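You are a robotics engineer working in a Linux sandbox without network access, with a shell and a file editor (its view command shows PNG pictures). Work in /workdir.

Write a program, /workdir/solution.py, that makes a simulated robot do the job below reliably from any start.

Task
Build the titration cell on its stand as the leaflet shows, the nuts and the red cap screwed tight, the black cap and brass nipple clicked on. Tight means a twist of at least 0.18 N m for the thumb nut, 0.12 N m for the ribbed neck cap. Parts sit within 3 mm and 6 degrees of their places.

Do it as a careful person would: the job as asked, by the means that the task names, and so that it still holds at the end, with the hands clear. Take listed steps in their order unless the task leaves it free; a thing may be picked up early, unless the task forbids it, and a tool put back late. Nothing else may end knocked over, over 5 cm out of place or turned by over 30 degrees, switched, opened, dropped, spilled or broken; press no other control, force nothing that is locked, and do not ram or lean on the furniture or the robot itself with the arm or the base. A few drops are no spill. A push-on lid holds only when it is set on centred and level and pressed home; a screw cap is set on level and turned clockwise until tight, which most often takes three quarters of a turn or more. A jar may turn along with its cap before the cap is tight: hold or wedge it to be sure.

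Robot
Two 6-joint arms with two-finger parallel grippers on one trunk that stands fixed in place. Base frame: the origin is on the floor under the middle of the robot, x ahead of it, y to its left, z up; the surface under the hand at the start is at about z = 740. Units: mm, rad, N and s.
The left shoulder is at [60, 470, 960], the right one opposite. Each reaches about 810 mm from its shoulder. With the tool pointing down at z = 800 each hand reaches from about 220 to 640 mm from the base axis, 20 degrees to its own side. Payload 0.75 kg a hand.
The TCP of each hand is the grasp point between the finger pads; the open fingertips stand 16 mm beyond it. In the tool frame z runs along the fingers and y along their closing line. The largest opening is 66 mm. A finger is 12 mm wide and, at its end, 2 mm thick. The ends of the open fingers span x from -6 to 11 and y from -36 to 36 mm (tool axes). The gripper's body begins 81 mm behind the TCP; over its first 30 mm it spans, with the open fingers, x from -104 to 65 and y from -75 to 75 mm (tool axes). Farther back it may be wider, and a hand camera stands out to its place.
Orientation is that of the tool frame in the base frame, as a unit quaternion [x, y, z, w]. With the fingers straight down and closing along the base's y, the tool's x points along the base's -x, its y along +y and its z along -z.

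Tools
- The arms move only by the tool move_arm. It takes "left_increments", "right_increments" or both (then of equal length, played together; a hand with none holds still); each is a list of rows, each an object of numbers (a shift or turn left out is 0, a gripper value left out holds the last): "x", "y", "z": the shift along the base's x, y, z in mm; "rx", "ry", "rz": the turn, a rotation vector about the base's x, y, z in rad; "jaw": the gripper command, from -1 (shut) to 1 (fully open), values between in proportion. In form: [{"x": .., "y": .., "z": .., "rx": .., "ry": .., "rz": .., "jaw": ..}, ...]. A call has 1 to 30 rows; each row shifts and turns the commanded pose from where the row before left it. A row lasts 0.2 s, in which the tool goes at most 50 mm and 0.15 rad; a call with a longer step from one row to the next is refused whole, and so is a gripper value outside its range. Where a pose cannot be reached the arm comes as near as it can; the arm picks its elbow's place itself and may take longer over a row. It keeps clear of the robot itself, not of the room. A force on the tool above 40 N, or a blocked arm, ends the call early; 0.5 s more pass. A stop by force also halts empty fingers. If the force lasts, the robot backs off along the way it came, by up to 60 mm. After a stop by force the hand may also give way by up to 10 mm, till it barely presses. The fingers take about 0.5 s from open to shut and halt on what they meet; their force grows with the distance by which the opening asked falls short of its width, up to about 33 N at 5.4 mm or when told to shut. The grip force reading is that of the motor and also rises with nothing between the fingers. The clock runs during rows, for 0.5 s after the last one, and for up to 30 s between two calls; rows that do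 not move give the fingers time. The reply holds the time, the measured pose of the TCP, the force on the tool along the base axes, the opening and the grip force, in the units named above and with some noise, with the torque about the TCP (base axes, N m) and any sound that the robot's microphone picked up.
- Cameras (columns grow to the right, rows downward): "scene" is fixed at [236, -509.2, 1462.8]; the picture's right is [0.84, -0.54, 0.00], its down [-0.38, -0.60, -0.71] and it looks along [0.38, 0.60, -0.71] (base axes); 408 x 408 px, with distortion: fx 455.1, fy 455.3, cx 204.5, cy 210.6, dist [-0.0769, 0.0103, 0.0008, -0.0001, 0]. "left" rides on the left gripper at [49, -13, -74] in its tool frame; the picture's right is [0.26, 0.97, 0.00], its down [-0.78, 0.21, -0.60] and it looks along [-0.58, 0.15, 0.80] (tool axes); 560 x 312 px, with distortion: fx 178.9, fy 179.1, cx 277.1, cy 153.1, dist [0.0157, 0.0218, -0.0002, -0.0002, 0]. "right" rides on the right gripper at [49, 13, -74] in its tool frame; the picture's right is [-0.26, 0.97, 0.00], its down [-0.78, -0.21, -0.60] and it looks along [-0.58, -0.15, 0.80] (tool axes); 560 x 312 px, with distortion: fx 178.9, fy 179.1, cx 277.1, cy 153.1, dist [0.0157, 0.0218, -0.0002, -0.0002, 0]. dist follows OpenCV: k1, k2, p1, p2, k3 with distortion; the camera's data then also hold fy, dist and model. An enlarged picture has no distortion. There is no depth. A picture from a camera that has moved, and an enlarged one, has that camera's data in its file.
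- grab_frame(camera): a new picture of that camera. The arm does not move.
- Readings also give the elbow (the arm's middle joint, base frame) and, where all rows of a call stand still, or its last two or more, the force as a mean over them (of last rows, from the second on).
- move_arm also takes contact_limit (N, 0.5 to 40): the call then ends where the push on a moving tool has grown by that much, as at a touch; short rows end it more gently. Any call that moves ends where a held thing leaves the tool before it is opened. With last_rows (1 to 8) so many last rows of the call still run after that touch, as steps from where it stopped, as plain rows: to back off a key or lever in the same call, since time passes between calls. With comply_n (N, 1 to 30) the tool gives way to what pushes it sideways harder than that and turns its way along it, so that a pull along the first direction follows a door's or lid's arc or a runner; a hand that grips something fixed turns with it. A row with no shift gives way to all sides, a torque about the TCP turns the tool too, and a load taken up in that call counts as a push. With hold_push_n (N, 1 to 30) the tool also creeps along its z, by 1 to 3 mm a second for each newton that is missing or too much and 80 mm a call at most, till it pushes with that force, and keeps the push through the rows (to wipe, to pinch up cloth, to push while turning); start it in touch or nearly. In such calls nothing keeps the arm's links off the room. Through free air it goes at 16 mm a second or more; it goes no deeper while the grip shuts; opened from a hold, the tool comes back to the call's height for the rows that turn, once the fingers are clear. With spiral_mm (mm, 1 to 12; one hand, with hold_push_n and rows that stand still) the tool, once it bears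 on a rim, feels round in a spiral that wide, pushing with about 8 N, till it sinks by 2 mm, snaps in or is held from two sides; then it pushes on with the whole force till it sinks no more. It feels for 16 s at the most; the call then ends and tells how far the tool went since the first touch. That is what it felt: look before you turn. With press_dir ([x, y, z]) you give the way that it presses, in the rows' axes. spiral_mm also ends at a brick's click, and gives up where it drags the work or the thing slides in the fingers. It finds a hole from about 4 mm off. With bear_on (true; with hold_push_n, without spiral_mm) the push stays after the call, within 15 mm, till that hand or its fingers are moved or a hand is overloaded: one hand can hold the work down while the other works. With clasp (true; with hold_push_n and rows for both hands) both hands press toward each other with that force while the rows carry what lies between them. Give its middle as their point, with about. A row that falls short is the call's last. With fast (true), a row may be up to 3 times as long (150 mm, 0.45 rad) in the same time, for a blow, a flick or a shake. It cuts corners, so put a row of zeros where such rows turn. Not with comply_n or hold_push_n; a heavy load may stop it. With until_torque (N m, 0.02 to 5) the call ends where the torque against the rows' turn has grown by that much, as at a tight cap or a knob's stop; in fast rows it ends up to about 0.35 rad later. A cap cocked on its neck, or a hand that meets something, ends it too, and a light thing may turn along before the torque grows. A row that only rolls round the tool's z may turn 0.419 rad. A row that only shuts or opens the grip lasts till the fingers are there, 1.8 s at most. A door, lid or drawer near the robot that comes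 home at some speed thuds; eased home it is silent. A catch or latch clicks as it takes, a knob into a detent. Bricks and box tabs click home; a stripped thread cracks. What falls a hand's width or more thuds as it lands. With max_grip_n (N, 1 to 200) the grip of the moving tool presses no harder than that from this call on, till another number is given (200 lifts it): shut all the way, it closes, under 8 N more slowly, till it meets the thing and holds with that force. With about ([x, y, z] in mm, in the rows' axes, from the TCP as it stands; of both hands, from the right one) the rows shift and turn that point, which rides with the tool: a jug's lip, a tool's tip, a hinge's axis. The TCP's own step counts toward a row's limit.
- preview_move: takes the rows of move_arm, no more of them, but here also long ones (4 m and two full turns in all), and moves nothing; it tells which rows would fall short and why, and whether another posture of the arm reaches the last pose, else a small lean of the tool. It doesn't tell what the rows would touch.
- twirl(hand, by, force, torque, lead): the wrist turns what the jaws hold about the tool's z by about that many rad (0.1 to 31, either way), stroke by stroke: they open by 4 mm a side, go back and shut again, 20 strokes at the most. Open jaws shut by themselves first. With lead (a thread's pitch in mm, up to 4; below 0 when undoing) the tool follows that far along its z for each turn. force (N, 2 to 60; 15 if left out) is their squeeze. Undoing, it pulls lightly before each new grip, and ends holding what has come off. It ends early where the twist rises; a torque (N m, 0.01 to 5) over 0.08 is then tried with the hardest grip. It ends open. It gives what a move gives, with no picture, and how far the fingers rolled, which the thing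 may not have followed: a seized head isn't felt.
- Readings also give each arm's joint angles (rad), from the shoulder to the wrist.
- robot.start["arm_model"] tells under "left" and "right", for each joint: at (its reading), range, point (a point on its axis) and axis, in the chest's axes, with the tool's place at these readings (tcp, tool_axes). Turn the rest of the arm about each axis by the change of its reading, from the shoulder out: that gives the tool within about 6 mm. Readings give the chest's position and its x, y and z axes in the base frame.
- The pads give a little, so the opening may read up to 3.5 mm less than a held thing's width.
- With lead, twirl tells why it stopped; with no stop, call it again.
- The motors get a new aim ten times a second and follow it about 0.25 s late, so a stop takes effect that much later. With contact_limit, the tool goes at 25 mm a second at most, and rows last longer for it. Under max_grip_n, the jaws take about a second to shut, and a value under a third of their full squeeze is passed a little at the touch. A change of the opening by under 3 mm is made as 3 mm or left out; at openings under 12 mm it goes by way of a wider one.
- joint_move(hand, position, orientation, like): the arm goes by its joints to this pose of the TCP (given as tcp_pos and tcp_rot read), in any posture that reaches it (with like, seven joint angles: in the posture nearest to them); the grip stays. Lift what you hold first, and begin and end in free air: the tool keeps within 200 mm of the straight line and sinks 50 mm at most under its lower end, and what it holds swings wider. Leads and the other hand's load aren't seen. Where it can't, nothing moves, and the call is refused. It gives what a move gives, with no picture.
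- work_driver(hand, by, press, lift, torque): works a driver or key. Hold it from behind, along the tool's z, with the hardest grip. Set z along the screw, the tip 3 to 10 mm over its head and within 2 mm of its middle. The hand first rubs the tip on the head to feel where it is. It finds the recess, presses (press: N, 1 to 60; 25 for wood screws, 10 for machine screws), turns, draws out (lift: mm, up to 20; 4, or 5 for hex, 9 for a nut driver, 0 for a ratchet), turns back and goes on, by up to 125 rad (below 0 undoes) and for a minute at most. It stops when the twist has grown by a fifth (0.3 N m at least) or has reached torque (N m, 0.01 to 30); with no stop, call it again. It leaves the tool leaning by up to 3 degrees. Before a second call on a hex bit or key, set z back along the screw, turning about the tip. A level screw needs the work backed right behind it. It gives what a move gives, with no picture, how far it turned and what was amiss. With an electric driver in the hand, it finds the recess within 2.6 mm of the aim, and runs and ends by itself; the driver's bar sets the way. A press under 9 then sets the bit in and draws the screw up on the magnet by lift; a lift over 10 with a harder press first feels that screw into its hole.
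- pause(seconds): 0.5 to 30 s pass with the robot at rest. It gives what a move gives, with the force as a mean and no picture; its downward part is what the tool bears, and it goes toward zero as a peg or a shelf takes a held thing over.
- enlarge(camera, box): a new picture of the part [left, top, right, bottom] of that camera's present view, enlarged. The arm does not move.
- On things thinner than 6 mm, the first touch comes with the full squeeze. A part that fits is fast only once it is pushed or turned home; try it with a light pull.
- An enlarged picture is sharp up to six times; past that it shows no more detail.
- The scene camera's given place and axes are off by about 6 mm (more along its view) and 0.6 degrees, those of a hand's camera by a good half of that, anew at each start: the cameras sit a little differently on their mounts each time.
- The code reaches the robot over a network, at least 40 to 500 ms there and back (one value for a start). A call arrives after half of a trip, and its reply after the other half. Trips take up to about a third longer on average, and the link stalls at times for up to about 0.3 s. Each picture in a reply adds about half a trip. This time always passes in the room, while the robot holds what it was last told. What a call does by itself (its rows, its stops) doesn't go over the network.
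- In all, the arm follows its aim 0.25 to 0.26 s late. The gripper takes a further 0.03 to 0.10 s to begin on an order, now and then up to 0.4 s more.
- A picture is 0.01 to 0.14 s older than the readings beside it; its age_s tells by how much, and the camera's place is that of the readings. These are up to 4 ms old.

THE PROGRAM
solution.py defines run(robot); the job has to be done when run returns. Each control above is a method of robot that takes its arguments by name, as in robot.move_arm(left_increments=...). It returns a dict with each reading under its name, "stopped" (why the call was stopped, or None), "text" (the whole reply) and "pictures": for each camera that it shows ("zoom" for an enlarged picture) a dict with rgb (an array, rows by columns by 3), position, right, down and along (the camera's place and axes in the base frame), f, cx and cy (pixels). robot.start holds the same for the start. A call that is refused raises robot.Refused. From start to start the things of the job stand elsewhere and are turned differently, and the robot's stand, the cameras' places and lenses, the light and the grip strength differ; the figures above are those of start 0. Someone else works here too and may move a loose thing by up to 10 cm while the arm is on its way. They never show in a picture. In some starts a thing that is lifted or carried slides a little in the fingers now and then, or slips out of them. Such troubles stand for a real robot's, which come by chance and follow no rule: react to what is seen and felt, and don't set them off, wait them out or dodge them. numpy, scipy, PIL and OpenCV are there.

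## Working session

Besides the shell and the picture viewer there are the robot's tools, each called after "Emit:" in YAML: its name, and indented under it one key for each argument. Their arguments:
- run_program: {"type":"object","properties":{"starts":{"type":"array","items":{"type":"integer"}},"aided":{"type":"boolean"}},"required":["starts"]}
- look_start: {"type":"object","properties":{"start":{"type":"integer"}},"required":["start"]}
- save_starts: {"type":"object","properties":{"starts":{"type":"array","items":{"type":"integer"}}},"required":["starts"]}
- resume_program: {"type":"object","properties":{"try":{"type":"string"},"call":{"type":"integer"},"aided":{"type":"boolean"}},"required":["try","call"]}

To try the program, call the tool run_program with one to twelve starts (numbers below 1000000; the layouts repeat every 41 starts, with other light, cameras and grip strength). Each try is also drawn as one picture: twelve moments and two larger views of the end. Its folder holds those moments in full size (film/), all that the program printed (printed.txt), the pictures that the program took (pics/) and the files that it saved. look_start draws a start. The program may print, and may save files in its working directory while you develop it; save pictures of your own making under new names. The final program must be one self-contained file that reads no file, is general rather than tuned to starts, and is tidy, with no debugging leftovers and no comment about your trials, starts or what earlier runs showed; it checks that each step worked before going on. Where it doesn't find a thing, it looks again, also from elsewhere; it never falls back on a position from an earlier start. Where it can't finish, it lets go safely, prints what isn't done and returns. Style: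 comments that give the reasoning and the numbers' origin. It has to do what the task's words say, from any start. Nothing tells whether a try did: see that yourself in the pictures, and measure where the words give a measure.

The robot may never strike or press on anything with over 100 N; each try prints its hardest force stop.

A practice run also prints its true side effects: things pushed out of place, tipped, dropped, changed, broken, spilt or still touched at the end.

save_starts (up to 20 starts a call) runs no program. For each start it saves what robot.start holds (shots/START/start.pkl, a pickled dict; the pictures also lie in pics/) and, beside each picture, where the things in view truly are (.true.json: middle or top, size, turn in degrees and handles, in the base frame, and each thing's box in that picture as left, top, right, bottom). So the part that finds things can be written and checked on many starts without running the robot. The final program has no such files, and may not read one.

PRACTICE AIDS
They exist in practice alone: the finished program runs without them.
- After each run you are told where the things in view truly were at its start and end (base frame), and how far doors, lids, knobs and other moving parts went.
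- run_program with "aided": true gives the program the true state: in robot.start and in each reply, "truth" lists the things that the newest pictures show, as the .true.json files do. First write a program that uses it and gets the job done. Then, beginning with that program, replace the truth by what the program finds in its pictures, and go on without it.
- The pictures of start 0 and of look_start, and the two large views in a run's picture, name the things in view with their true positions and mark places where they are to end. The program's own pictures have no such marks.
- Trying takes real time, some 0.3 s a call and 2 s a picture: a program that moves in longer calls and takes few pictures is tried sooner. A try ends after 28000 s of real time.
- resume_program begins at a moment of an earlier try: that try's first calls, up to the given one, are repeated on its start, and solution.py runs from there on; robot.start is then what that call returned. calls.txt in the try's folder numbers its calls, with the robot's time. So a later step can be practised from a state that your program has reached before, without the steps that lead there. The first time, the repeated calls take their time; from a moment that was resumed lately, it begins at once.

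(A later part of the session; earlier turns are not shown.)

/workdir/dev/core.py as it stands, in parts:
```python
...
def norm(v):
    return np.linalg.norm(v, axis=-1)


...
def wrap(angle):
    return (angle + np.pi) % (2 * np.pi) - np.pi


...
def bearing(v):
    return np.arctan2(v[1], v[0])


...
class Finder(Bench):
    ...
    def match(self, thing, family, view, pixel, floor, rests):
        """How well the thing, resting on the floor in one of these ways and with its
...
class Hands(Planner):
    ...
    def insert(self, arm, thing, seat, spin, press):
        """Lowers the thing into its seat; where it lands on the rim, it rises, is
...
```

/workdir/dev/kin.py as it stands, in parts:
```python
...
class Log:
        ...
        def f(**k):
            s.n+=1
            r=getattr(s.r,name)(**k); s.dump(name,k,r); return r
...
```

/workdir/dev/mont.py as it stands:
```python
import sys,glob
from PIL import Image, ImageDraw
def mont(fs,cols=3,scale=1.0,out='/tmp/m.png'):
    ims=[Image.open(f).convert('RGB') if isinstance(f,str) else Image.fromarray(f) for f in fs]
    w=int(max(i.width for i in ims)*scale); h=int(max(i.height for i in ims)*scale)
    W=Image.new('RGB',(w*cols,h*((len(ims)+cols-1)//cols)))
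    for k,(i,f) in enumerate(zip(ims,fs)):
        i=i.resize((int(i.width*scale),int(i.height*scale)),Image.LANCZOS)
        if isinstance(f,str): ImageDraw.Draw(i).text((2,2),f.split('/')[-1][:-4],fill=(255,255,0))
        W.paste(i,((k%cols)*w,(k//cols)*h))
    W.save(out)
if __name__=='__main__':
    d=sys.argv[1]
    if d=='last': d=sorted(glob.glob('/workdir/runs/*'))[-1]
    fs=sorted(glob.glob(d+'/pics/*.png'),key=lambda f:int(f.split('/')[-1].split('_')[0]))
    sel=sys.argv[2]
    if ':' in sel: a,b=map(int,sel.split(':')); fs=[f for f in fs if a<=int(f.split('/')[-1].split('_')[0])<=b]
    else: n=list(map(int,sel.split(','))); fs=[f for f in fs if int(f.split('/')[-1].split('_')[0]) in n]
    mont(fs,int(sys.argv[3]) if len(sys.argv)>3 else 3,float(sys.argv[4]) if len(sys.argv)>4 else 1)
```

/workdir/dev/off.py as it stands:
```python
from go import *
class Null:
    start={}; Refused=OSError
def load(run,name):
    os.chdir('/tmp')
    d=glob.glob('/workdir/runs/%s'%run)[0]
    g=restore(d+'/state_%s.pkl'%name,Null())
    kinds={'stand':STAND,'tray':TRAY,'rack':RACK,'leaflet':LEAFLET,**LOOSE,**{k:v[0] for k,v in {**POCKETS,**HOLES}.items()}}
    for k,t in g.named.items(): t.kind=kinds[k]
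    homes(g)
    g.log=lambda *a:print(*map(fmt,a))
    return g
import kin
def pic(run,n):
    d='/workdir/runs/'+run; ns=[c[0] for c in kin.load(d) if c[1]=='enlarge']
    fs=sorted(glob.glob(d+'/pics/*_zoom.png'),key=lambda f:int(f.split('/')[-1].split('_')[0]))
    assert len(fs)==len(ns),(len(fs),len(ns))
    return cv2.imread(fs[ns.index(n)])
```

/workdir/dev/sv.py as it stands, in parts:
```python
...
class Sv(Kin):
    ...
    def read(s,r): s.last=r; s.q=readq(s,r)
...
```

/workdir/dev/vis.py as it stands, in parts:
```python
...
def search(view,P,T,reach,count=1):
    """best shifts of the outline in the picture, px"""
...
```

Emit:
run_program:
  starts: [4,14,15,18,19,1,43,44]

```text
start 4: the program ran to its end; ended at 1617 s after 1082 calls; force stops 0; side effects: none; picture: runs/046_start4/film.png
truly, at the start (base frame, mm): cell stand middle [462.0, 99.0, 813.0], turned -81.0 degrees; cell cup middle [654.0, 102.0, 777.0], turned -84.0 degrees; cell gasket middle [465.0, 248.0, 745.0], turned -93.0 degrees; cell head middle [472.0, 398.0, 754.0], turned -74.0 degrees; spacer middle [366.0, -95.0, 784.0], turned -54.0 degrees; spacer middle [398.0, -140.0, 784.0], turned -54.0 degrees; small stir bar middle [430.0, -185.0, 756.0], turned -54.0 degrees; joint sleeve middle [321.0, -127.0, 754.0], turned -54.0 degrees; joint sleeve middle [353.0, -172.0, 754.0], turned -54.0 degrees; joint sleeve middle [385.0, -217.0, 754.0], turned -54.0 degrees; septum plug middle [418.0, -261.0, 751.0], turned -54.0 degrees; generator electrode middle [602.0, -193.0, 806.0], turned -92.0 degrees; indicator electrode middle [598.0, -293.0, 810.0], turned -92.0 degrees; gas inlet middle [603.0, -143.0, 807.0], turned -92.0 degrees; bead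 tube middle [600.0, -243.0, 848.0], turned -92.0 degrees; vent stopper middle [462.0, -229.0, 754.0], turned -54.0 degrees
truly, at the end (base frame, mm): cell stand middle [393.0, 100.0, 813.0], turned -88.0 degrees; cell cup middle [394.0, 101.0, 817.0], turned -174.0 degrees; cell gasket middle [394.0, 100.0, 854.0], turned -112.0 degrees; cell head middle [394.0, 101.0, 873.0], turned -88.0 degrees; spacer middle [391.0, 155.0, 820.0], turned -35.0 degrees; spacer middle [396.0, 45.0, 820.0], turned -1.0 degrees; small stir bar middle [394.0, 100.0, 788.0], turned 178.0 degrees; joint sleeve middle [411.0, 85.0, 872.0], turned 8.0 degrees; joint sleeve middle [377.0, 116.0, 872.0], turned 44.0 degrees; septum plug middle [378.0, 84.0, 886.0], turned 30.0 degrees; generator electrode middle [410.0, 119.0, 859.0], turned -20.0 degrees; indicator electrode middle [412.0, 84.0, 862.0], turned 28.0 degrees; gas inlet middle [378.0, 116.0, 859.0], turned -12.0 degrees; bead tube middle [410.0, 119.0, 928.0], turned -28.0 degrees; vent stopper middle [410.0, 118.0, 959.0], turned 28.0 degrees; thumb nut middle [395.0, 45.0, 881.0], turned -116.0 degrees
ALL DONE

start 14: the program ran to its end; ended at 1966 s after 1133 calls; force stops 0; side effects: none; picture: runs/046_start14/film.png
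truly, at the start (base frame, mm): cell stand middle [472.0, 69.0, 813.0], turned -114.0 degrees; cell cup middle [653.0, 122.0, 777.0], turned -54.0 degrees; cell gasket middle [474.0, 234.0, 745.0], turned -83.0 degrees; cell head middle [422.0, 389.0, 754.0], turned -111.0 degrees; spacer middle [551.0, -109.0, 784.0], turned -90.0 degrees; spacer middle [552.0, -164.0, 784.0], turned -90.0 degrees; small stir bar middle [552.0, -219.0, 756.0], turned -90.0 degrees; joint sleeve middle [496.0, -109.0, 754.0], turned -90.0 degrees; joint sleeve middle [497.0, -164.0, 754.0], turned -90.0 degrees; joint sleeve middle [497.0, -219.0, 754.0], turned -90.0 degrees; septum plug middle [497.0, -274.0, 751.0], turned -90.0 degrees; generator electrode middle [651.0, -110.0, 806.0], turned -83.0 degrees; indicator electrode middle [664.0, -209.0, 810.0], turned -83.0 degrees; gas inlet middle [645.0, -60.0, 807.0], turned -83.0 degrees; bead tube middle [657.0, -159.0, 848.0], turned -83.0 degrees; vent stopper middle [552.0, -274.0, 754.0], turned -90.0 degrees
truly, at the end (base frame, mm): cell stand middle [411.0, 98.0, 813.0], turned -120.0 degrees; cell cup middle [412.0, 98.0, 817.0], turned -101.0 degrees; cell gasket middle [412.0, 98.0, 854.0], turned -114.0 degrees; cell head middle [411.0, 98.0, 873.0], turned -120.0 degrees; spacer middle [384.0, 51.0, 820.0], turned -54.0 degrees; joint sleeve middle [417.0, 76.0, 872.0], turned 60.0 degrees; joint sleeve middle [434.0, 105.0, 872.0], turned 44.0 degrees; joint sleeve middle [405.0, 121.0, 872.0], turned 117.0 degrees; septum plug middle [389.0, 93.0, 886.0], turned 0.0 degrees; generator electrode middle [435.0, 105.0, 859.0], turned -2.0 degrees; indicator electrode middle [418.0, 76.0, 862.0], turned -35.0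 degrees; gas inlet middle [406.0, 121.0, 859.0], turned -69.0 degrees; bead tube middle [435.0, 105.0, 928.0], turned -43.0 degrees; vent stopper middle [435.0, 105.0, 959.0], turned 3.0 degrees; thumb nut middle [439.0, 145.0, 881.0], turned -171.0 degrees; thumb nut middle [383.0, 50.0, 881.0], turned 164.0 degrees
ALL DONE

start 15: the program ran to its end; ended at 1857 s after 1254 calls; force stops 0; side effects: none; picture: runs/046_start15/film.png
truly, at the start (base frame, mm): cell stand middle [441.0, 78.0, 813.0], turned -87.0 degrees; cell cup middle [631.0, 237.0, 777.0], turned -86.0 degrees; cell gasket middle [389.0, 232.0, 745.0], turned -93.0 degrees; cell head middle [396.0, 368.0, 754.0], turned -98.0 degrees; spacer middle [383.0, -81.0, 784.0], turned -70.0 degrees; spacer middle [402.0, -133.0, 784.0], turned -70.0 degrees; small stir bar middle [421.0, -184.0, 756.0], turned -70.0 degrees; joint sleeve middle [331.0, -101.0, 754.0], turned -70.0 degrees; joint sleeve middle [351.0, -152.0, 754.0], turned -70.0 degrees; joint sleeve middle [370.0, -204.0, 754.0], turned -70.0 degrees; septum plug middle [389.0, -255.0, 751.0], turned -70.0 degrees; generator electrode middle [610.0, -72.0, 806.0], turned -70.0 degrees; indicator electrode middle [645.0, -165.0, 810.0], turned -70.0 degrees; gas inlet middle [593.0, -25.0, 807.0], turned -70.0 degrees; bead tube middle [627.0, -119.0, 848.0], turned -70.0 degrees; vent stopper middle [441.0, -236.0, 754.0], turned -70.0 degrees
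truly, at the end (base frame, mm): cell stand middle [351.0, 65.0, 813.0], turned -94.0 degrees; cell cup middle [352.0, 65.0, 817.0], turned -72.0 degrees; cell gasket middle [353.0, 65.0, 854.0], turned -105.0 degrees; cell head middle [351.0, 65.0, 873.0], turned -94.0 degrees; spacer middle [355.0, 120.0, 820.0], turned -50.0 degrees; spacer middle [347.0, 10.0, 820.0], turned -95.0 degrees; small stir bar middle [354.0, 65.0, 788.0], turned 176.0 degrees; joint sleeve middle [366.0, 47.0, 872.0], turned -19.0 degrees; joint sleeve middle [369.0, 81.0, 872.0], turned -109.0 degrees; joint sleeve middle [336.0, 82.0, 872.0], turned -79.0 degrees; septum plug middle [334.0, 50.0, 886.0], turned -79.0 degrees; generator electrode middle [370.0, 81.0, 859.0], turned -22.0 degrees; indicator electrode middle [366.0, 47.0, 862.0], turned 1.0 degrees; gas inlet middle [335.0, 82.0, 859.0], turned -82.0 degrees; bead tube middle [370.0, 81.0, 928.0], turned -41.0 degrees; vent stopper middle [370.0, 81.0, 959.0], turned -89.0 degrees
ALL DONE

start 18: the program ran to its end; ended at 467 s after 215 calls; force stops 0; side effects: none; picture: runs/046_start18/film.png
truly, at the start (base frame, mm): cell stand middle [448.0, 64.0, 813.0], turned -84.0 degrees; cell cup middle [584.0, 106.0, 777.0], turned -70.0 degrees; cell gasket middle [361.0, 222.0, 745.0], turned -54.0 degrees; cell head middle [477.0, 392.0, 754.0], turned -113.0 degrees; spacer middle [496.0, -102.0, 784.0], turned -104.0 degrees; spacer middle [483.0, -156.0, 784.0], turned -104.0 degrees; small stir bar middle [470.0, -209.0, 756.0], turned -104.0 degrees; joint sleeve middle [443.0, -89.0, 754.0], turned -104.0 degrees; joint sleeve middle [430.0, -143.0, 754.0], turned -104.0 degrees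; joint sleeve middle [417.0, -196.0, 754.0], turned -104.0 degrees; septum plug middle [404.0, -250.0, 751.0], turned -104.0 degrees; generator electrode middle [625.0, -98.0, 806.0], turned -102.0 degrees; indicator electrode middle [604.0, -196.0, 810.0], turned -102.0 degrees; gas inlet middle [635.0, -49.0, 807.0], turned -102.0 degrees; bead tube middle [615.0, -147.0, 848.0], turned -102.0 degrees; vent stopper middle [458.0, -263.0, 754.0], turned -104.0 degrees
truly, at the end (base frame, mm): cell stand middle [448.0, 64.0, 813.0], turned -84.0 degrees; cell cup middle [584.0, 106.0, 777.0], turned -70.0 degrees; cell gasket middle [361.0, 222.0, 745.0], turned -54.0 degrees; cell head middle [477.0, 392.0, 754.0], turned -113.0 degrees; spacer middle [496.0, -102.0, 784.0], turned -104.0 degrees; spacer middle [483.0, -156.0, 784.0], turned -104.0 degrees; small stir bar middle [470.0, -209.0, 756.0], turned -104.0 degrees; joint sleeve middle [443.0, -89.0, 754.0], turned -104.0 degrees; joint sleeve middle [430.0, -143.0, 754.0], turned -104.0 degrees; joint sleeve middle [417.0, -196.0, 754.0], turned -104.0 degrees; septum plug middle [404.0, -250.0, 751.0], turned -104.0 degrees; generator electrode middle [625.0, -98.0, 806.0], turned -102.0 degrees; indicator electrode middle [604.0, -196.0, 810.0], turned -102.0 degrees; gas inlet middle [635.0, -49.0, 807.0], turned -102.0 degrees; bead tube middle [615.0, -147.0, 848.0], turned -102.0 degrees; vent stopper middle [458.0, -263.0, 754.0], turned -104.0 degrees
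FAILED after [] Trouble('the cup is nowhere to be seen')

start 19: the program ran to its end; ended at 1484 s after 865 calls; force stops 0; side effects: none; picture: runs/046_start19/film.png
truly, at the start (base frame, mm): cell stand middle [487.0, 63.0, 813.0], turned -104.0 degrees; cell cup middle [615.0, 232.0, 777.0], turned -113.0 degrees; cell gasket middle [402.0, 229.0, 745.0], turned -64.0 degrees; cell head middle [381.0, 397.0, 754.0], turned -98.0 degrees; spacer middle [468.0, -105.0, 784.0], turned -96.0 degrees; spacer middle [462.0, -159.0, 784.0], turned -96.0 degrees; small stir bar middle [457.0, -214.0, 756.0], turned -96.0 degrees; joint sleeve middle [413.0, -99.0, 754.0], turned -96.0 degrees; joint sleeve middle [407.0, -154.0, 754.0], turned -96.0 degrees; joint sleeve middle [402.0, -209.0, 754.0], turned -96.0 degrees; septum plug middle [397.0, -264.0, 751.0], turned -96.0 degrees; generator electrode middle [598.0, -163.0, 806.0], turned -75.0 degrees; indicator electrode middle [623.0, -259.0, 810.0], turned -75.0 degrees; gas inlet middle [585.0, -114.0, 807.0], turned -75.0 degrees; bead tube middle [611.0, -211.0, 848.0], turned -75.0 degrees; vent stopper middle [451.0, -269.0, 754.0], turned -96.0 degrees
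truly, at the end (base frame, mm): cell stand middle [354.0, 19.0, 813.0], turned -99.0 degrees; cell cup middle [354.0, 19.0, 817.0], turned -66.0 degrees; cell gasket middle [355.0, 19.0, 854.0], turned -85.0 degrees; cell head middle [354.0, 18.0, 873.0], turned -99.0 degrees; spacer middle [363.0, 73.0, 820.0], turned -117.0 degrees; spacer middle [345.0, -36.0, 820.0], turned -78.0 degrees; small stir bar middle [365.0, 18.0, 788.0], turned -8.0 degrees; joint sleeve middle [413.0, -99.0, 754.0], turned -96.0 degrees; joint sleeve middle [407.0, -154.0, 754.0], turned -96.0 degrees; joint sleeve middle [402.0, -209.0, 754.0], turned -96.0 degrees; septum plug middle [336.0, 5.0, 886.0], turned -109.0 degrees; generator electrode middle [598.0, -163.0, 806.0], turned -75.0 degrees; indicator electrode middle [623.0, -259.0, 810.0], turned -75.0 degrees; gas inlet middle [585.0, -114.0, 807.0], turned -75.0 degrees; bead tube middle [611.0, -211.0, 848.0], turned -75.0 degrees; vent stopper middle [451.0, -269.0, 754.0], turned -96.0 degrees
FAILED after ['septum'] Trouble('the stand is nowhere to be seen')

start 1: the program ran to its end; ended at 2157 s after 1304 calls; force stops 0; side effects: none; picture: runs/046_start1/film.png
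truly, at the start (base frame, mm): cell stand middle [447.0, 98.0, 813.0], turned -92.0 degrees; cell cup middle [583.0, 144.0, 777.0], turned -68.0 degrees; cell gasket middle [412.0, 250.0, 745.0], turned -103.0 degrees; cell head middle [463.0, 417.0, 754.0], turned -85.0 degrees; spacer middle [475.0, -70.0, 784.0], turned -107.0 degrees; spacer middle [460.0, -123.0, 784.0], turned -107.0 degrees; small stir bar middle [444.0, -176.0, 756.0], turned -107.0 degrees; joint sleeve middle [422.0, -55.0, 754.0], turned -107.0 degrees; joint sleeve middle [407.0, -108.0, 754.0], turned -107.0 degrees; joint sleeve middle [391.0, -160.0, 754.0], turned -107.0 degrees; septum plug middle [376.0, -213.0, 751.0], turned -107.0 degrees; generator electrode middle [644.0, -132.0, 806.0], turned -105.0 degrees; indicator electrode middle [618.0, -228.0, 810.0], turned -105.0 degrees; gas inlet middle [657.0, -84.0, 807.0], turned -105.0 degrees; bead tube middle [631.0, -180.0, 848.0], turned -105.0 degrees; vent stopper middle [428.0, -229.0, 754.0], turned -107.0 degrees
truly, at the end (base frame, mm): cell stand middle [400.0, 102.0, 813.0], turned -91.0 degrees; cell cup middle [401.0, 102.0, 817.0], turned -124.0 degrees; cell gasket middle [401.0, 102.0, 854.0], turned -122.0 degrees; cell head middle [400.0, 102.0, 873.0], turned -91.0 degrees; spacer middle [399.0, 48.0, 820.0], turned -133.0 degrees; small stir bar middle [401.0, 104.0, 788.0], turned -2.0 degrees; joint sleeve middle [417.0, 86.0, 872.0], turned -46.0 degrees; joint sleeve middle [417.0, 119.0, 872.0], turned -91.0 degrees; joint sleeve middle [385.0, 119.0, 872.0], turned -112.0 degrees; septum plug middle [384.0, 86.0, 886.0], turned -143.0 degrees; indicator electrode middle [417.0, 86.0, 862.0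], turned -73.0 degrees; gas inlet middle [385.0, 119.0, 859.0], turned -53.0 degrees; bead tube middle [418.0, 119.0, 928.0], turned -101.0 degrees; vent stopper middle [417.0, 119.0, 959.0], turned -137.0 degrees; thumb nut middle [399.0, 47.0, 881.0], turned -154.0 degrees; thumb nut middle [401.0, 157.0, 881.0], turned -174.0 degrees
ALL DONE

start 43: the program ran to its end; ended at 1827 s after 1122 calls; force stops 0; side effects: none; picture: runs/046_start43/film.png
truly, at the start (base frame, mm): cell stand middle [524.0, 76.0, 813.0], turned -78.0 degrees; cell cup middle [625.0, 241.0, 777.0], turned -68.0 degrees; cell gasket middle [369.0, 151.0, 745.0], turned -77.0 degrees; cell head middle [458.0, 390.0, 754.0], turned -64.0 degrees; spacer middle [443.0, -90.0, 784.0], turned -63.0 degrees; spacer middle [468.0, -139.0, 784.0], turned -63.0 degrees; small stir bar middle [493.0, -188.0, 756.0], turned -63.0 degrees; joint sleeve middle [394.0, -115.0, 754.0], turned -63.0 degrees; joint sleeve middle [419.0, -164.0, 754.0], turned -63.0 degrees; joint sleeve middle [444.0, -213.0, 754.0], turned -63.0 degrees; septum plug middle [469.0, -262.0, 751.0], turned -63.0 degrees; generator electrode middle [638.0, -131.0, 806.0], turned -75.0 degrees; indicator electrode middle [663.0, -227.0, 810.0], turned -75.0 degrees; gas inlet middle [626.0, -82.0, 807.0], turned -75.0 degrees; bead tube middle [651.0, -179.0, 848.0], turned -75.0 degrees; vent stopper middle [518.0, -237.0, 754.0], turned -63.0 degrees
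truly, at the end (base frame, mm): cell stand middle [397.0, 111.0, 813.0], turned -82.0 degrees; cell cup middle [398.0, 111.0, 817.0], turned -121.0 degrees; cell gasket middle [398.0, 111.0, 854.0], turned -82.0 degrees; cell head middle [397.0, 111.0, 873.0], turned -82.0 degrees; spacer middle [389.0, 165.0, 820.0], turned -13.0 degrees; spacer middle [405.0, 57.0, 820.0], turned -21.0 degrees; joint sleeve middle [417.0, 97.0, 872.0], turned -126.0 degrees; joint sleeve middle [412.0, 130.0, 872.0], turned 23.0 degrees; joint sleeve middle [379.0, 125.0, 872.0], turned 55.0 degrees; septum plug middle [384.0, 92.0, 886.0], turned 25.0 degrees; generator electrode middle [412.0, 130.0, 859.0], turned -22.0 degrees; indicator electrode middle [417.0, 98.0, 862.0], turned -57.0 degrees; gas inlet middle [379.0, 125.0, 859.0], turned 4.0 degrees; bead tube middle [412.0, 130.0, 928.0], turned -18.0 degrees; vent stopper middle [413.0, 130.0, 959.0], turned 23.0 degrees; thumb nut middle [389.0, 165.0, 881.0], turned -124.0 degrees
ALL DONE

start 44: the program ran to its end; ended at 1990 s after 1197 calls; force stops 0; side effects: none; picture: runs/046_start44/film.png
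truly, at the start (base frame, mm): cell stand middle [468.0, 82.0, 813.0], turned -81.0 degrees; cell cup middle [644.0, 215.0, 777.0], turned -90.0 degrees; cell gasket middle [483.0, 231.0, 745.0], turned -86.0 degrees; cell head middle [483.0, 368.0, 754.0], turned -92.0 degrees; spacer middle [444.0, -84.0, 784.0], turned -55.0 degrees; spacer middle [476.0, -129.0, 784.0], turned -55.0 degrees; small stir bar middle [508.0, -174.0, 756.0], turned -55.0 degrees; joint sleeve middle [400.0, -116.0, 754.0], turned -55.0 degrees; joint sleeve middle [431.0, -161.0, 754.0], turned -55.0 degrees; joint sleeve middle [463.0, -206.0, 754.0], turned -55.0 degrees; septum plug middle [495.0, -250.0, 751.0], turned -55.0 degrees; generator electrode middle [652.0, -124.0, 806.0], turned -98.0 degrees; indicator electrode middle [639.0, -223.0, 810.0], turned -98.0 degrees; gas inlet middle [659.0, -74.0, 807.0], turned -98.0 degrees; bead tube middle [645.0, -173.0, 848.0], turned -98.0 degrees; vent stopper middle [540.0, -219.0, 754.0], turned -55.0 degrees
truly, at the end (base frame, mm): cell stand middle [385.0, 97.0, 813.0], turned -92.0 degrees; cell cup middle [386.0, 97.0, 817.0], turned -113.0 degrees; cell gasket middle [386.0, 97.0, 854.0], turned -107.0 degrees; cell head middle [386.0, 96.0, 873.0], turned -92.0 degrees; spacer middle [388.0, 152.0, 820.0], turned -5.0 degrees; spacer middle [384.0, 42.0, 820.0], turned -16.0 degrees; joint sleeve middle [402.0, 79.0, 872.0], turned 2.0 degrees; joint sleeve middle [403.0, 113.0, 872.0], turned 13.0 degrees; joint sleeve middle [370.0, 113.0, 872.0], turned 45.0 degrees; septum plug middle [369.0, 81.0, 886.0], turned 22.0 degrees; generator electrode middle [403.0, 113.0, 859.0], turned -55.0 degrees; indicator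 electrode middle [402.0, 79.0, 862.0], turned 1.0 degrees; gas inlet middle [370.0, 113.0, 859.0], turned -52.0 degrees; bead tube middle [403.0, 113.0, 928.0], turned -52.0 degrees; vent stopper middle [403.0, 113.0, 959.0], turned 17.0 degrees; thumb nut middle [384.0, 42.0, 881.0], turned -77.0 degrees
ALL DONE
```

```bash
cd /workdir; python3 dev/sm.py 046
```

```text
046_start1 stir_bar@262(59) plan stir bar (0,right,57) (2,left,90); bar [-1.1  0.1  7.5] -0.55 | first_nut@434(110) T0.43/12 | second_nut@551(117) T0.40/17 | septum@621(70) | red_cap@692(71) T0.35/6 | third_sleeve@1038(268) 910 LOST third sleeve it does not go into its place
046_start4 stir_bar@264(58) plan stir bar (0,right,51) (2,left,90); bar [0.9 0.4 7.5] -1.05 | first_nut@430(104) T0.38/11 | second_nut@530(100) T0.41/9 | red_cap@644(77) T0.32/7 | third_sleeve@782(69) 726 LOST third sleeve the right hand cannot reach its goal; plan third sleeve (11,right,33) (1,right,35) | gas_inlet@916(53)
046_start14 first_spacer@143(53) | stir_bar@273(57) plan stir bar (0,right,46) (1,left,90); bar [-2.4  0.2  7.5] -0.74 | first_nut@449(107) T0.45/10 | second_nut@554(105) T0.37/14 | red_cap@659(64) T0.41/2 | first_sleeve@718(59) 670 LOST first sleeve the right hand cannot reach its goal; plan first sleeve (11,right,56) (7,left,0) | second_sleeve@781(63) 732 LOST second sleeve the right hand cannot reach its goal; plan second sleeve (11,right,39) (7,left,0) | third_sleeve@844(63) 794 LOST third sleeve the right hand cannot reach its goal; plan third sleeve (11,right,38) (7,left,0)
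046_start15 stir_bar@261(59) plan stir bar (0,right,51) (2,left,90); bar [-0.4  0.1  7.5] 0.37 | first_nut@443(115) T0.38/13 | second_nut@682(239) 543 TEXT stopped in row 1 (left hand): the held thing left the tool; t; T0.21/94; 627 LOST second nut the fingers missed it; T0.37/11 | red_cap@836(117) 787 TEXT stopped in row 1 (left hand): the held thing left the tool; t; T0.16/21; 807 LOST red cap the fingers missed it; T0.38/2
046_start18 failed@214(0) 214 FAILED
046_start19 stir_bar@261(54) plan stir bar (-1,right,51) (0,left,90); bar [-2.6  0.3  7.5] 0.09 | gasket@321(60) 291 AGAIN gasket | first_nut@453(101) T0.36/10 | second_nut@589(136) T0.41/14 | failed@864(245) T0.35/7; 704 TEXT stopped in row 1 (left hand): the held thing left the tool; t; T0.29/26; 728 LOST red cap the fingers missed it; 864 FAILED
046_start43 stir_bar@292(55) plan stir bar (0,right,51) (2,left,90); bar [-0.3  1.1  7.5] -3.47 | first_nut@469(107) T0.38/13 | second_nut@581(112) T0.43/17 | red_cap@695(69) T0.27/6 | first_sleeve@778(83)
046_start44 stir_bar@262(62) plan stir bar (0,right,51) (2,left,90); bar [ 0.9 -0.2  7.5] -0.22 | head@354(57) 311 TEXT stopped in row 5 (left hand): the held thing left the tool; t; 312 LOST head it slipped out of the left hand | first_nut@458(104) T0.37/9 | second_nut@571(113) T0.43/14 | red_cap@683(62) T0.40/2 | third_sleeve@921(175) 877 LOST third sleeve it does not go into its place
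```

```bash
cd /workdir; awk '$1>=536 && $1<=566' runs/046_start15/log.txt | cut -c1-130; awk '$1>=618 && $1<=630' runs/046_start15/log.txt | cut -c1-130; echo; grep 'cup' runs/046_start18/log.txt | grep 'blob\|find' | awk '$4>0.3 || $6>0.33' | cut -c1-100 | head -20;  grep 'find cup' runs/04[56]_start*/log.txt | grep -v 046_start18 | awk '{printf "%s ",$4}'
```

```text
536    twist 0.18 [ 3.6 -8.7  0.4] 23.80
537    twist 0.15 [ 5.8 -9.9 -0.2] 23.80
538    twist 0.20 [-1.3 -3.   0.4] 23.80
539    twist 0.15 [  4.6 -11.1   0.6] 23.80
540    twist 0.21 [-0.8 -6.8 -2. ] 23.80
541    twist 0.20 [ 0.9 -9.4 -0.3] 23.80
542    twist 0.15 [-2.  -2.4 -4.2] 23.00
543 TEXT stopped in row 1 (left hand): the held thing left the tool; the commanded pose is now the measured one
544    twist 0.03 [ 1.2 -0.3 -1. ] 0.00
545    twist 0.02 [ 3.5 -3.8  0.9] 0.00
546    twist 0.05 [-0.3 -0.5 -1.3] 0.00
547    twist 0.02 [ 2.2 -3.3 -0.5] 0.00
548    twist 0.03 [-3.2  5.4 -1.1] 0.00
549    twist 0.03 [ 1.3 -1.1  0. ] 0.00
550    twist 0.01 [ 3.9 -4.8  0.3] 0.00
551    twist 0.02 [ 0.1  0.8 -0.6] 0.00
552    twist -0.01 [-1.   0.5 -0.4] 0.00
553    twist 0.00 [ 0.7 -1.3 -0.6] 0.00
554    twist 0.03 [-1.6  1.4 -0.9] 0.00
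555    twist 0.01 [-4.1  5.1 -1.8] 0.00
556    twist 0.06 [-3.4  4.  -1.3] 0.00
557    twist 0.02 [ 1.  -0.9  0.5] 0.00
558    twist 0.05 [ 4.1 -4.5  0.5] 0.00
559    twist 0.01 [-1.   1.1 -0.4] 0.00
560    twist -0.01 [ 1.3 -1.9 -0.6] 0.00
561    twist 0.03 [-2.1  1.7 -2.5] 0.00
562    twist 0.00 [ 0.3 -0.1 -0.3] 0.00
563    twist 0.00 [-0.8  0.5 -0.1] 0.00
564    twist 0.01 [ 2.9 -3.5  1.1] 0.00
565    twist 0.05 [ 3.9 -3.3  0.3] 0.00
566    twist 0.00 [ 1.2 -2.5  0.6] 0.00
618    twist 0.01 [ 1.7 -1.2 -0.5] 0.00
619    twist 0.04 [ 3.6 -3.   1.4] 0.00
620    twist 0.02 [ 2.3 -3.  -0.3] 0.00
621    twist -0.01 [ 0.4 -0.4 -0.6] 0.00
622    twist 0.00 [-0.2 -0.4 -0.9] 0.00
622   turned 0.00 2.88 True False
625.147 left second nut 0.19 [149] d [ 0.2 -0.2 -8.9] [ 0. -0.  0.] 0.08s
625 stroke 9 7.11 [3.1 2.9 3.7] [2.2 1.4 0.7]
627 LOST second nut the fingers missed it
630 find stand 0.00 None

76   blob cup 0.08 7 0.41 [583.4 103.8 740. ] 0.00
78   blob cup 0.06 0 0.44 [582.9 103.7 740. ] 0.00
78 find cup 0.44 [582.9 103.7 740. ]
80   blob cup 0.08 0 0.40 [583.7 103.6 740. ] 0.00
82   blob cup 0.06 0 0.41 [583.5 103.3 740. ] 0.00
82 find cup 0.41 [583.5 103.3 740. ]
84   blob cup 0.08 0 0.39 [583.  103.8 740. ] 0.00
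86   blob cup 0.06 0 0.44 [583.2 103.9 740. ] 0.00
86 find cup 0.44 [583.2 103.9 740. ]
93 find cup 0.23 [ 485.7 -181.2  740. ]
96 find cup 0.20 [593.9 103.3 740. ]
98 find cup 0.27 [719.3 179.2 740. ]
100   blob cup 0.03 0 0.35 [347.3 230.6 740. ] 0.00
100   blob cup 0.03 0 0.36 [346.8 230.9 740. ] 0.00
102   blob cup 0.03 0 0.38 [346.8 229.7 740. ] 0.00
102   blob cup 0.03 0 0.38 [346.7 229.7 740. ] 0.00
102 find cup 0.38 [346.7 229.7 740. ]
105 find cup 0.23 [715.8  59.2 740. ]
108   blob cup 0.07 0 0.36 [581.5 103.6 740. ] 0.00
110   blob cup 0.06 0 0.44 [582.7 104.  740. ] 0.00
0.59 0.58 0.60 0.57 0.52 0.47 0.44 0.45 0.45 0.25 0.20 0.24 0.18 0.30 0.33 0.30 0.45 0.59 0.55 0.61 0.58 0.60 0.58 0.57 0.59 
```

```bash
cd /workdir; awk '$1>=505 && $1<=536' runs/046_start15/log.txt | cut -c1-130; echo; awk '$1>=672 && $1<=705' runs/046_start19/log.txt | cut -c1-130; cat dev/fits.py
```

```text
506   turned 26.30 2.69 False False
509.143 left second nut 0.11 [156] d [ 0.3  0.1 -3.2] [-0. -0. -0.] 0.08s
509 stroke 5 7.11 [-0.8  2.4 -1.3] [ 1.1 -2.7  0.8]
511   turned 26.80 2.69 False False
514.144 left second nut 0.13 [155] d [ 0.1 -0.1 -4.6] [0. 0. 0.] 0.09s
514 stroke 6 7.11 [-1.7  2.3 -0.9] [-1.7  0.4 -0.9]
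516   turned 26.30 2.69 False False
519.145 left second nut 0.25 [155] d [ 0.7 -0.2 -3.2] [0. 0. 0.] 0.09s
519 stroke 7 7.11 [-2.8  0.6 -1. ] [-2.1 -2.4  0.6]
521   turned 26.30 2.69 False False
524.146 left second nut 0.20 [154] d [ 0.1 -0.1 -4.6] [-0.  0.  0.] 0.08s
524 stroke 8 7.11 [-3.5 -0.6  0.4] [-2.8 -0.3  1.3]
526 TEXT stopped in row 4 (left hand): the torque grew by the amount asked; the commanded pose is now the measured one
528    twist -0.02 [ 4.  -5.4  5.1] 23.90
529    twist 0.13 [ 0.1 -1.2 -2.6] 23.90
530    twist 0.03 [ 3.8 -5.5  4.1] 23.90
531    twist 0.10 [ 1.1 -3.5 -7.3] 23.90
532    twist 0.12 [ 1.6 -4.8  0.6] 23.90
533    twist 0.14 [ 3.  -7.5 -0.8] 23.90
534    twist 0.14 [ 4.1 -8.3 -0.5] 23.90
535    twist 0.17 [ 2.1 -6.8  0.2] 23.80
536    twist 0.18 [ 3.6 -8.7  0.4] 23.80

672    twist 0.09 [ 0.3 -1.5  0.1] 22.50
673    twist 0.08 [-0.2 -0.1 -0.8] 22.20
676    twist 0.20 [-2.   3.9 -0. ] 21.80
677    twist 0.11 [-3.8  5.3 -0.7] 21.50
680    twist 0.24 [-0.5  1.5  0.2] 21.20
681    twist 0.12 [-2.7  4.5  2.4] 21.00
684    twist 0.35 [-5.5  9.7 -0.1] 20.80
684   turned 20.80 -0.08 True True
687.219 left red cap 0.27 [115] d [-0.3 -0.2  2. ] [ 0.1 -0.1  0. ] 0.09s
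691 stroke 3 4.63 [-10.1   2.    6. ] [-3.2  2.8  2.9]
693 TEXT stopped in row 14 (left hand): the torque grew by the amount asked; the commanded pose is now the measured one
695    twist -0.05 [ 0.7 -0.5 -4.7] 15.80
698    twist 0.29 [-1.   1.8 -8.3] 15.80
699    twist -0.11 [ 3.  -3.7 -6. ] 14.20
700    twist 0.02 [ 4.6 -6.9 -4.2] 13.00
701    twist 0.05 [ 5.1 -8.7 -2.9] 12.00
702    twist 0.02 [-2.9  1.  -5. ] 10.50
703    twist 0.00 [5.  1.8 3.1] 1.20
704 TEXT stopped in row 1 (left hand): the held thing left the tool; the commanded pose is now the measured one
705    twist 0.01 [ 0.8  0.1 -0.3] 0.00
import sys,glob
from mont import mont
d=sys.argv[1]
d=sorted(glob.glob('/workdir/runs/*'))[-1] if d=='last' else sorted(glob.glob('/workdir/runs/%s*'%d))[0]
fs=sorted(glob.glob(d+'/fits/*.jpg')); key=lambda f:int(f.split('/')[-1].split('_')[0])
sel=sys.argv[2]
if ':' in sel: a,b=map(int,sel.split(':')); fs=[f for f in fs if a<=key(f)<=b]
else: n=list(map(int,sel.split(','))); fs=[f for f in fs if key(f) in n]
import cv2
mont([cv2.imread(f)[...,::-1] for f in fs[:int(sys.argv[5]) if len(sys.argv)>5 else 16]],int(sys.argv[3]) if len(sys.argv)>3 else 3,float(sys.argv[4]) if len(sys.argv)>4 else .7)
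```

```bash
cd /workdir; awk '$1>=474 && $1<=506' runs/046_start15/log.txt | cut -c1-130 | grep -v 'sink\|lower'; echo;  awk '$1>=640 && $1<=672' runs/046_start19/log.txt | cut -c1-130| grep -v 'sink\|lower'; cd dev; python3 fits.py 046_start15 484:525 3 0.6 9
```

```text
477.138 left second nut 0.66 0.75 [160 138] d [ 0.2 -0.1 -0.5] [ 0.1  0.  -0.1] 0.18s
484 stroke 0 7.11 [-0.4  0.7 -2.7] [ 1.9 -2.1 -0.5]
486   turned 26.60 2.69 False False
489.139 left second nut 0.23 [166] d [-1.2 -0.8  1.4] [ 0.  -0.1  0. ] 0.10s
489 stroke 1 7.11 [ 0.5  3.  -2.5] [ 4.  -5.  -0.5]
491   turned 26.30 2.69 False False
494.140 left second nut 0.12 [159] d [-0.   0.2 -2.8] [-0. -0. -0.] 0.09s
494 stroke 2 7.11 [-0.6  2.9 -2.1] [-0.7  0.6  0.1]
496   turned 26.50 2.68 False False
499.141 left second nut 0.10 [161] d [-0.2 -0.1 -1.1] [-0. -0.  0.] 0.09s
499 stroke 3 7.11 [ 0.1  2.5 -0.8] [-0.7 -0.9 -1.3]
501   turned 26.80 2.69 False False
504.142 left second nut 0.12 [159] d [-0.  -0.1 -1.5] [-0. -0.  0.] 0.08s
504 stroke 4 7.11 [ 0.1  2.7 -0.8] [ 2.3 -2.7  0.4]
506   turned 26.30 2.69 False False

649.214 right red cap 0.72 0.71 0.74 [117 473  20] d [ 0.1  1.1 -0.3] [ 0.7  0.4 -0. ] 0.39s
650.215 left red cap 0.73 0.73 0.70 [161 395  41] d [-0.2 -1.   0.6] [-0.7 -0.7  0. ] 0.39s
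650 SEATED red cap [0.  0.  4.5] 0.12
653.216 left red cap 0.72 0.74 [176 240] d [ 0.3 -0.3  0.1] [0.2 0.1 0. ] 0.32s
658 stroke 0 4.63 [-0.6  1.2 -1. ] [ 2.2 -3.6  0.6]
660   turned 23.50 2.69 False False
663.217 left red cap 0.24 [185] d [-1.2 -0.6  2.7] [-0.  -0.1  0. ] 0.09s
663 stroke 1 4.63 [-1.1  1.   1. ] [ 1.5 -2.2  0.1]
665   turned 23.50 2.69 False False
668.218 left red cap 0.21 [182] d [-1.4 -0.7  0.8] [-0.  0.  0.] 0.11s
668 stroke 2 4.63 [-1.   0.   1.6] [ 3.7 -5.9  1.8]
670 TEXT stopped in row 8 (left hand): the torque grew by the amount asked; the commanded pose is now the measured one
672    twist 0.09 [ 0.3 -1.5  0.1] 22.50
```

View /tmp/m.png

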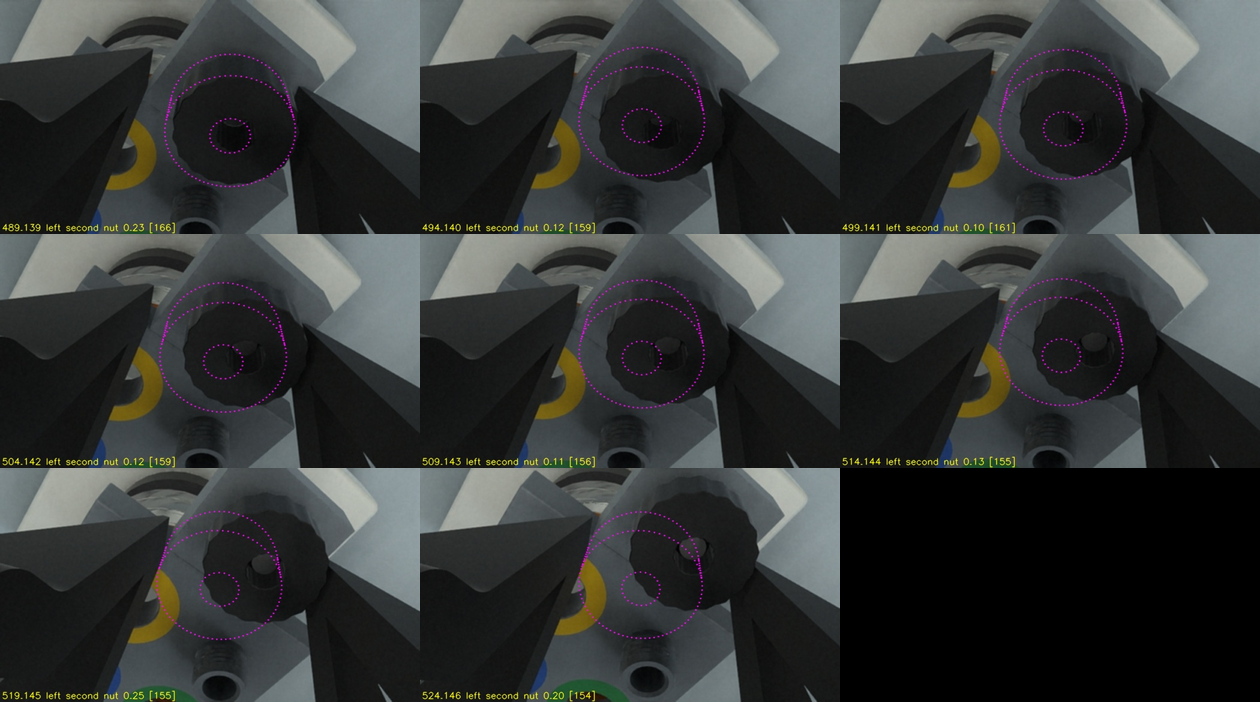

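```bash
cd /workdir; cat > /tmp/b.py <<'EOF'
import sys; sys.path.insert(0,'/workdir/dev')
from off import *
for d in sorted(glob.glob('/workdir/runs/04[356]_*')):
    run=d.split('/')[-1]; out=[]; last=None
    for n in ('gasket','head','first_nut','second_nut','septum','red_cap','first_sleeve','stopper'):
        if not os.path.exists(d+'/state_%s.pkl'%n): break
        s=pickle.load(open(d+'/state_%s.pkl'%n,'rb')).named['stand']
        if last is not None: out.append('%s %.1f/%.1f'%(n[:8],norm(s.p-last[0]),wrap(bearing(s.R[:,0])-last[1])/DEG))
        last=s.p,bearing(s.R[:,0])
    L=open(d+'/log.txt').read().split('\n'); sup=[]
    for i,l in enumerate(L):
        if ' turned ' in l:
            m=re.search(r'(nut|cap) (\d\.\d\d) \[',L[i+1]); sup.append(float(m[2])) if m else None
    if sup: print(run,' '.join(out),'| support %.2f..%.2f'%(min(sup),np.median(sup)))
EOF
python3 /tmp/b.py
```

```text
043_start11 head 0.0/0.1 first_nu 0.6/0.2 second_n 0.9/-0.5 septum 0.4/-0.0 red_cap 0.8/-0.4 first_sl 0.3/-0.2 stopper 0.6/0.1 | support 0.59..0.64
043_start12 head 0.1/0.1 first_nu 1.1/0.5 second_n 0.6/-0.7 septum 0.6/-0.2 red_cap 0.6/0.1 first_sl 0.2/0.1 stopper 0.3/0.1 | support 0.54..0.65
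043_start2 head 0.1/-0.1 first_nu 0.6/-0.0 second_n 0.4/-0.2 septum 0.3/-0.0 red_cap 0.5/0.0 first_sl 0.2/-0.0 | support 0.59..0.65
043_start3 head 0.1/-0.1 first_nu 1.3/1.0 second_n 0.5/-0.4 septum 0.4/-0.1 red_cap 0.5/-0.1 first_sl 0.2/-0.1 | support 0.58..0.63
043_start5 head 0.2/-0.1 first_nu 1.0/0.6 second_n 0.4/-1.0 septum 0.8/0.5 red_cap 0.8/-1.2 first_sl 0.7/0.0 stopper 1.0/-0.1 | support 0.54..0.64
043_start7 head 0.3/0.0 first_nu 0.9/-0.8 second_n 0.9/-0.1 septum 1.4/-0.1 red_cap 0.3/-0.1 first_sl 0.4/0.0 stopper 0.2/-0.0 | support 0.57..0.65
043_start8 head 0.2/0.0 first_nu 0.5/0.5 second_n 1.8/-1.5 septum 0.7/-0.0 red_cap 0.1/0.0 first_sl 0.4/-0.1 stopper 0.2/0.1 | support 0.18..0.60
043_start9 head 0.1/-0.1 first_nu 0.5/0.3 second_n 0.8/-0.0 septum 0.5/0.0 red_cap 0.6/-0.6 first_sl 0.2/-0.0 | support 0.57..0.66
045_start0 head 0.1/-0.0 first_nu 1.2/0.9 second_n 0.4/-2.3 septum 1.9/-0.1 red_cap 0.5/-0.9 first_sl 1.0/-0.1 stopper 0.4/0.1 | support 0.61..0.66
045_start13 head 0.3/0.0 first_nu 0.4/0.4 second_n 0.6/-0.8 septum 0.2/0.0 red_cap 0.7/-0.1 first_sl 0.0/-0.0 stopper 0.6/-0.1 | support 0.62..0.66
045_start16 head 0.2/-0.1 first_nu 0.3/0.4 second_n 0.2/-0.3 septum 0.3/0.0 red_cap 0.5/-0.5 first_sl 0.4/-0.1 stopper 0.3/0.2 | support 0.58..0.63
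045_start17 head 0.1/0.0 first_nu 0.5/0.4 second_n 0.6/-0.4 septum 0.3/0.0 red_cap 0.2/0.1 first_sl 0.2/-0.3 stopper 0.5/0.2 | support 0.57..0.59
045_start4 head 0.1/-0.1 first_nu 0.4/0.5 second_n 0.2/-0.6 septum 0.3/0.0 | support 0.59..0.62
046_start1 head 0.2/0.0 first_nu 1.4/0.5 second_n 0.5/-0.6 septum 0.2/-0.1 red_cap 0.2/-0.2 first_sl 0.4/-0.1 stopper 0.4/0.0 | support 0.58..0.65
046_start14 head 0.2/0.0 first_nu 1.4/-0.3 second_n 0.6/-1.2 septum 0.8/-0.1 red_cap 0.8/-0.6 first_sl 0.7/-0.0 stopper 0.5/0.2 | support 0.62..0.64
046_start15 head 0.3/0.1 first_nu 1.2/1.0 second_n 26.6/-13.5 septum 0.2/0.0 red_cap 32.7/15.1 first_sl 0.5/-0.0 stopper 0.4/-0.1 | support 0.10..0.24
046_start19 head 0.1/0.0 first_nu 0.7/1.2 second_n 1.6/-0.8 septum 0.9/0.0 | support 0.12..0.58
046_start4 head 0.2/0.1 first_nu 0.2/0.9 second_n 0.6/-0.7 septum 0.4/0.0 red_cap 0.4/0.3 first_sl 0.1/-0.1 stopper 0.4/-0.1 | support 0.58..0.64
046_start43 head 0.1/0.1 first_nu 0.5/0.7 second_n 0.1/-1.0 septum 0.6/0.1 red_cap 0.8/-0.4 first_sl 0.4/-0.1 stopper 0.4/-0.2 | support 0.58..0.65
046_start44 head 0.1/-0.1 first_nu 1.1/1.0 second_n 0.3/-0.8 septum 0.8/0.0 red_cap 1.1/-2.0 first_sl 1.7/-0.2 stopper 0.5/-0.0 | support 0.60..0.65
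```

```bash
cd /workdir; cat > /tmp/b.py <<'EOF'
import sys; sys.path.insert(0,'/workdir/dev')
from off import *
for d in sorted(glob.glob('/workdir/runs/04[56]_*')):
    L=[c for c in kin.load(d) if c[1]=='enlarge']
    fs=sorted(glob.glob(d+'/pics/*_zoom.png'),key=lambda f:int(f.split('/')[-1].split('_')[0]))
    out=[]
    for cam in ('left','right'):
        ims=[cv2.imread(f).astype(np.float32) for f,c in zip(fs,L) if c[2]['camera']==cam][:40:3]
        lv=np.median([np.percentile(i.mean(2),70) for i in ims])
        I=[];G=[];S=[]
        for i in ims:
            b=cv2.GaussianBlur(i,(0,0),.8); g=norm(b[:,2:]-b[:,:-2])/2
            I.append(b[:,1:-1].mean(2).ravel()); G.append(g.ravel())
            b2=cv2.GaussianBlur(i,(0,0),2.5); g2=norm(b2[:,2:]-b2[:,:-2])/2
            top=(g[:,1:-1]>=g[:,2:])&(g[:,1:-1]>=g[:,:-2])&(g2[:,1:-1]>10); S+=list((g[:,1:-1]/g2[:,1:-1])[top])
        I=np.concatenate(I);G=np.concatenate(G)
        out.append('%s lv %3d sharp %.2f noise '%(cam[0],lv,np.median(S))+' '.join('%.2f'%np.percentile(G[(I>a)&(I<b)],35) for a,b in ((10,45),(45,100),(100,230))))
    print(d.split('/')[-1][:11].ljust(11),' | '.join(out))
EOF
python3 /tmp/b.py 2>&1 | grep -v Warn
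```

```text
045_start0  l lv 170 sharp 2.44 noise 0.44 0.77 0.52 | r lv 170 sharp 2.45 noise 0.63 0.72 0.69
045_start13 l lv 176 sharp 2.47 noise 0.88 1.35 0.97 | r lv 183 sharp 2.40 noise 0.38 0.49 0.46
045_start14 l lv 160 sharp 2.49 noise 0.76 1.67 0.82 | r lv 147 sharp 2.57 noise 0.97 1.16 1.03
045_start15 l lv 138 sharp 2.63 noise 0.65 0.92 0.68 | r lv 165 sharp 2.47 noise 0.92 1.14 0.97
045_start16 l lv 129 sharp 2.25 noise 0.78 1.17 0.79 | r lv 135 sharp 2.27 noise 0.41 0.71 0.45
045_start17 l lv 147 sharp 1.97 noise 0.50 1.07 0.58 | r lv 133 sharp 2.20 noise 0.79 0.91 0.81
045_start18 l lv 154 sharp 1.96 noise 0.86 1.74 0.92 | r lv 159 sharp 2.42 noise 0.36 0.51 0.45
045_start4  l lv 158 sharp 2.32 noise 0.34 0.69 0.40 | r lv 118 sharp 2.22 noise 0.82 0.94 0.79
046_start1  l lv 169 sharp 2.22 noise 0.54 1.24 0.62 | r lv 154 sharp 2.34 noise 0.70 0.85 0.75
046_start14 l lv 159 sharp 2.57 noise 0.75 1.25 0.81 | r lv 148 sharp 2.56 noise 0.99 1.08 1.02
046_start15 l lv 143 sharp 2.63 noise 0.65 0.95 0.68 | r lv 154 sharp 2.42 noise 0.92 1.08 0.95
046_start18 l lv 152 sharp 1.96 noise 0.85 1.96 0.87 | r lv 158 sharp 2.35 noise 0.39 0.63 0.48
046_start19 l lv 178 sharp 2.45 noise 0.34 0.48 0.43 | r lv 170 sharp 2.09 noise 0.38 0.49 0.44
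046_start4  l lv 159 sharp 2.32 noise 0.34 0.78 0.40 | r lv 124 sharp 2.20 noise 0.82 0.95 0.78
046_start43 l lv 162 sharp 2.52 noise 0.38 0.78 0.44 | r lv 171 sharp 2.41 noise 0.68 0.82 0.73
046_start44 l lv 155 sharp 2.51 noise 0.49 0.85 0.55 | r lv 151 sharp 2.17 noise 0.68 0.84 0.72
```

```bash
cd /workdir; awk '$1>=360 && $1<=420' runs/046_start15/log.txt | cut -c1-130 | grep -v 'sink\|lower\|turned'|head -32; cd dev; python3 - <<'EOF'
import glob,cv2
from mont import mont
f=lambda r,n: glob.glob('/workdir/runs/%s/fits/%04d_*.jpg'%(r,n))[0]
import re
L=[l.split('.')[0] for l in open('/workdir/runs/046_start15/log.txt') if re.match(r'\d+\.\d+ left first nut 0\.\d\d \[',l)]
print(L)
mont([cv2.imread(x)[...,::-1] for x in [f('046_start15',int(n)) for n in L[-8:-5]]+[f('046_start19',n) for n in (653,663,668)]],3,.6)
EOF
```

```text
362.120 left first nut 0.66 0.72 [155  36] d [ 0.1  0.6 -0.5] [ 0.1 -0.   0. ] 0.14s
369 stroke 0 7.09 [-0.5  0.7 -0.9] [ 0.7 -1.7  0.3]
374.121 left first nut 0.62 [161] d [-0.5  1.  -0.2] [-0.1 -0.1  0. ] 0.08s
374 stroke 1 7.01 [ 0.8  1.2 -1.6] [-0.1 -0.8 -0.4]
379.122 left first nut 0.62 [161] d [ 0.   0.6 -1.5] [-0.1 -0.1  0. ] 0.08s
379 stroke 2 5.65 [ 0.6  1.4 -1.9] [ 0.6 -0.8 -0.4]
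384.123 left first nut 0.63 [161] d [ 0.   0.6 -1.1] [-0.1 -0.1  0. ] 0.10s
384 stroke 3 4.65 [ 0.3  1.7 -2. ] [-0.1 -0.7 -0.2]
389.124 left first nut 0.61 [161] d [-0.1  0.2 -1.3] [-0.1 -0.1  0. ] 0.08s
389 stroke 4 3.47 [ 1.1  0.7 -2.3] [ 2.5 -1.9  0.8]
394.125 left first nut 0.63 [161] d [ 0.1  0.5 -1.3] [-0.  -0.1  0. ] 0.07s
394 stroke 5 2.27 [-0.1  2.  -2.7] [-1.   1.4 -0.8]
401.126 left first nut 0.63 [161] d [-0.1  0.4 -0.9] [-0.1 -0.1  0. ] 0.07s
401 stroke 6 1.46 [ 0.   1.5 -2.8] [-1.4  2.4 -0.6]
408.127 left first nut 0.62 [161] d [-0.3  0.5 -1.4] [-0.  -0.1  0. ] 0.09s
408 stroke 7 0.20 [ 1.   1.6 -3. ] [-1.3  0.1 -0.6]
410 TEXT stopped in row 3 (left hand): the torque grew by the amount asked; the commanded pose is now the measured one
412    twist 0.03 [ 0.9 -0.6  0.3] 26.80
413    twist 0.19 [-2.4  2.1 -0.3] 26.80
414    twist 0.21 [-1.1  0.8 -0.9] 26.80
417    twist 0.28 [ 0.7 -0.6  0.4] 26.80
418    twist 0.23 [ 1.4 -0.3  1.5] 26.80
419    twist 0.16 [ 1.1 -1.7  0.2] 26.50
420    twist 0.21 [-1.4  0.3  0. ] 26.30
['70', '333', '335', '347', '374', '379', '384', '389', '394', '401', '408', '441']
```

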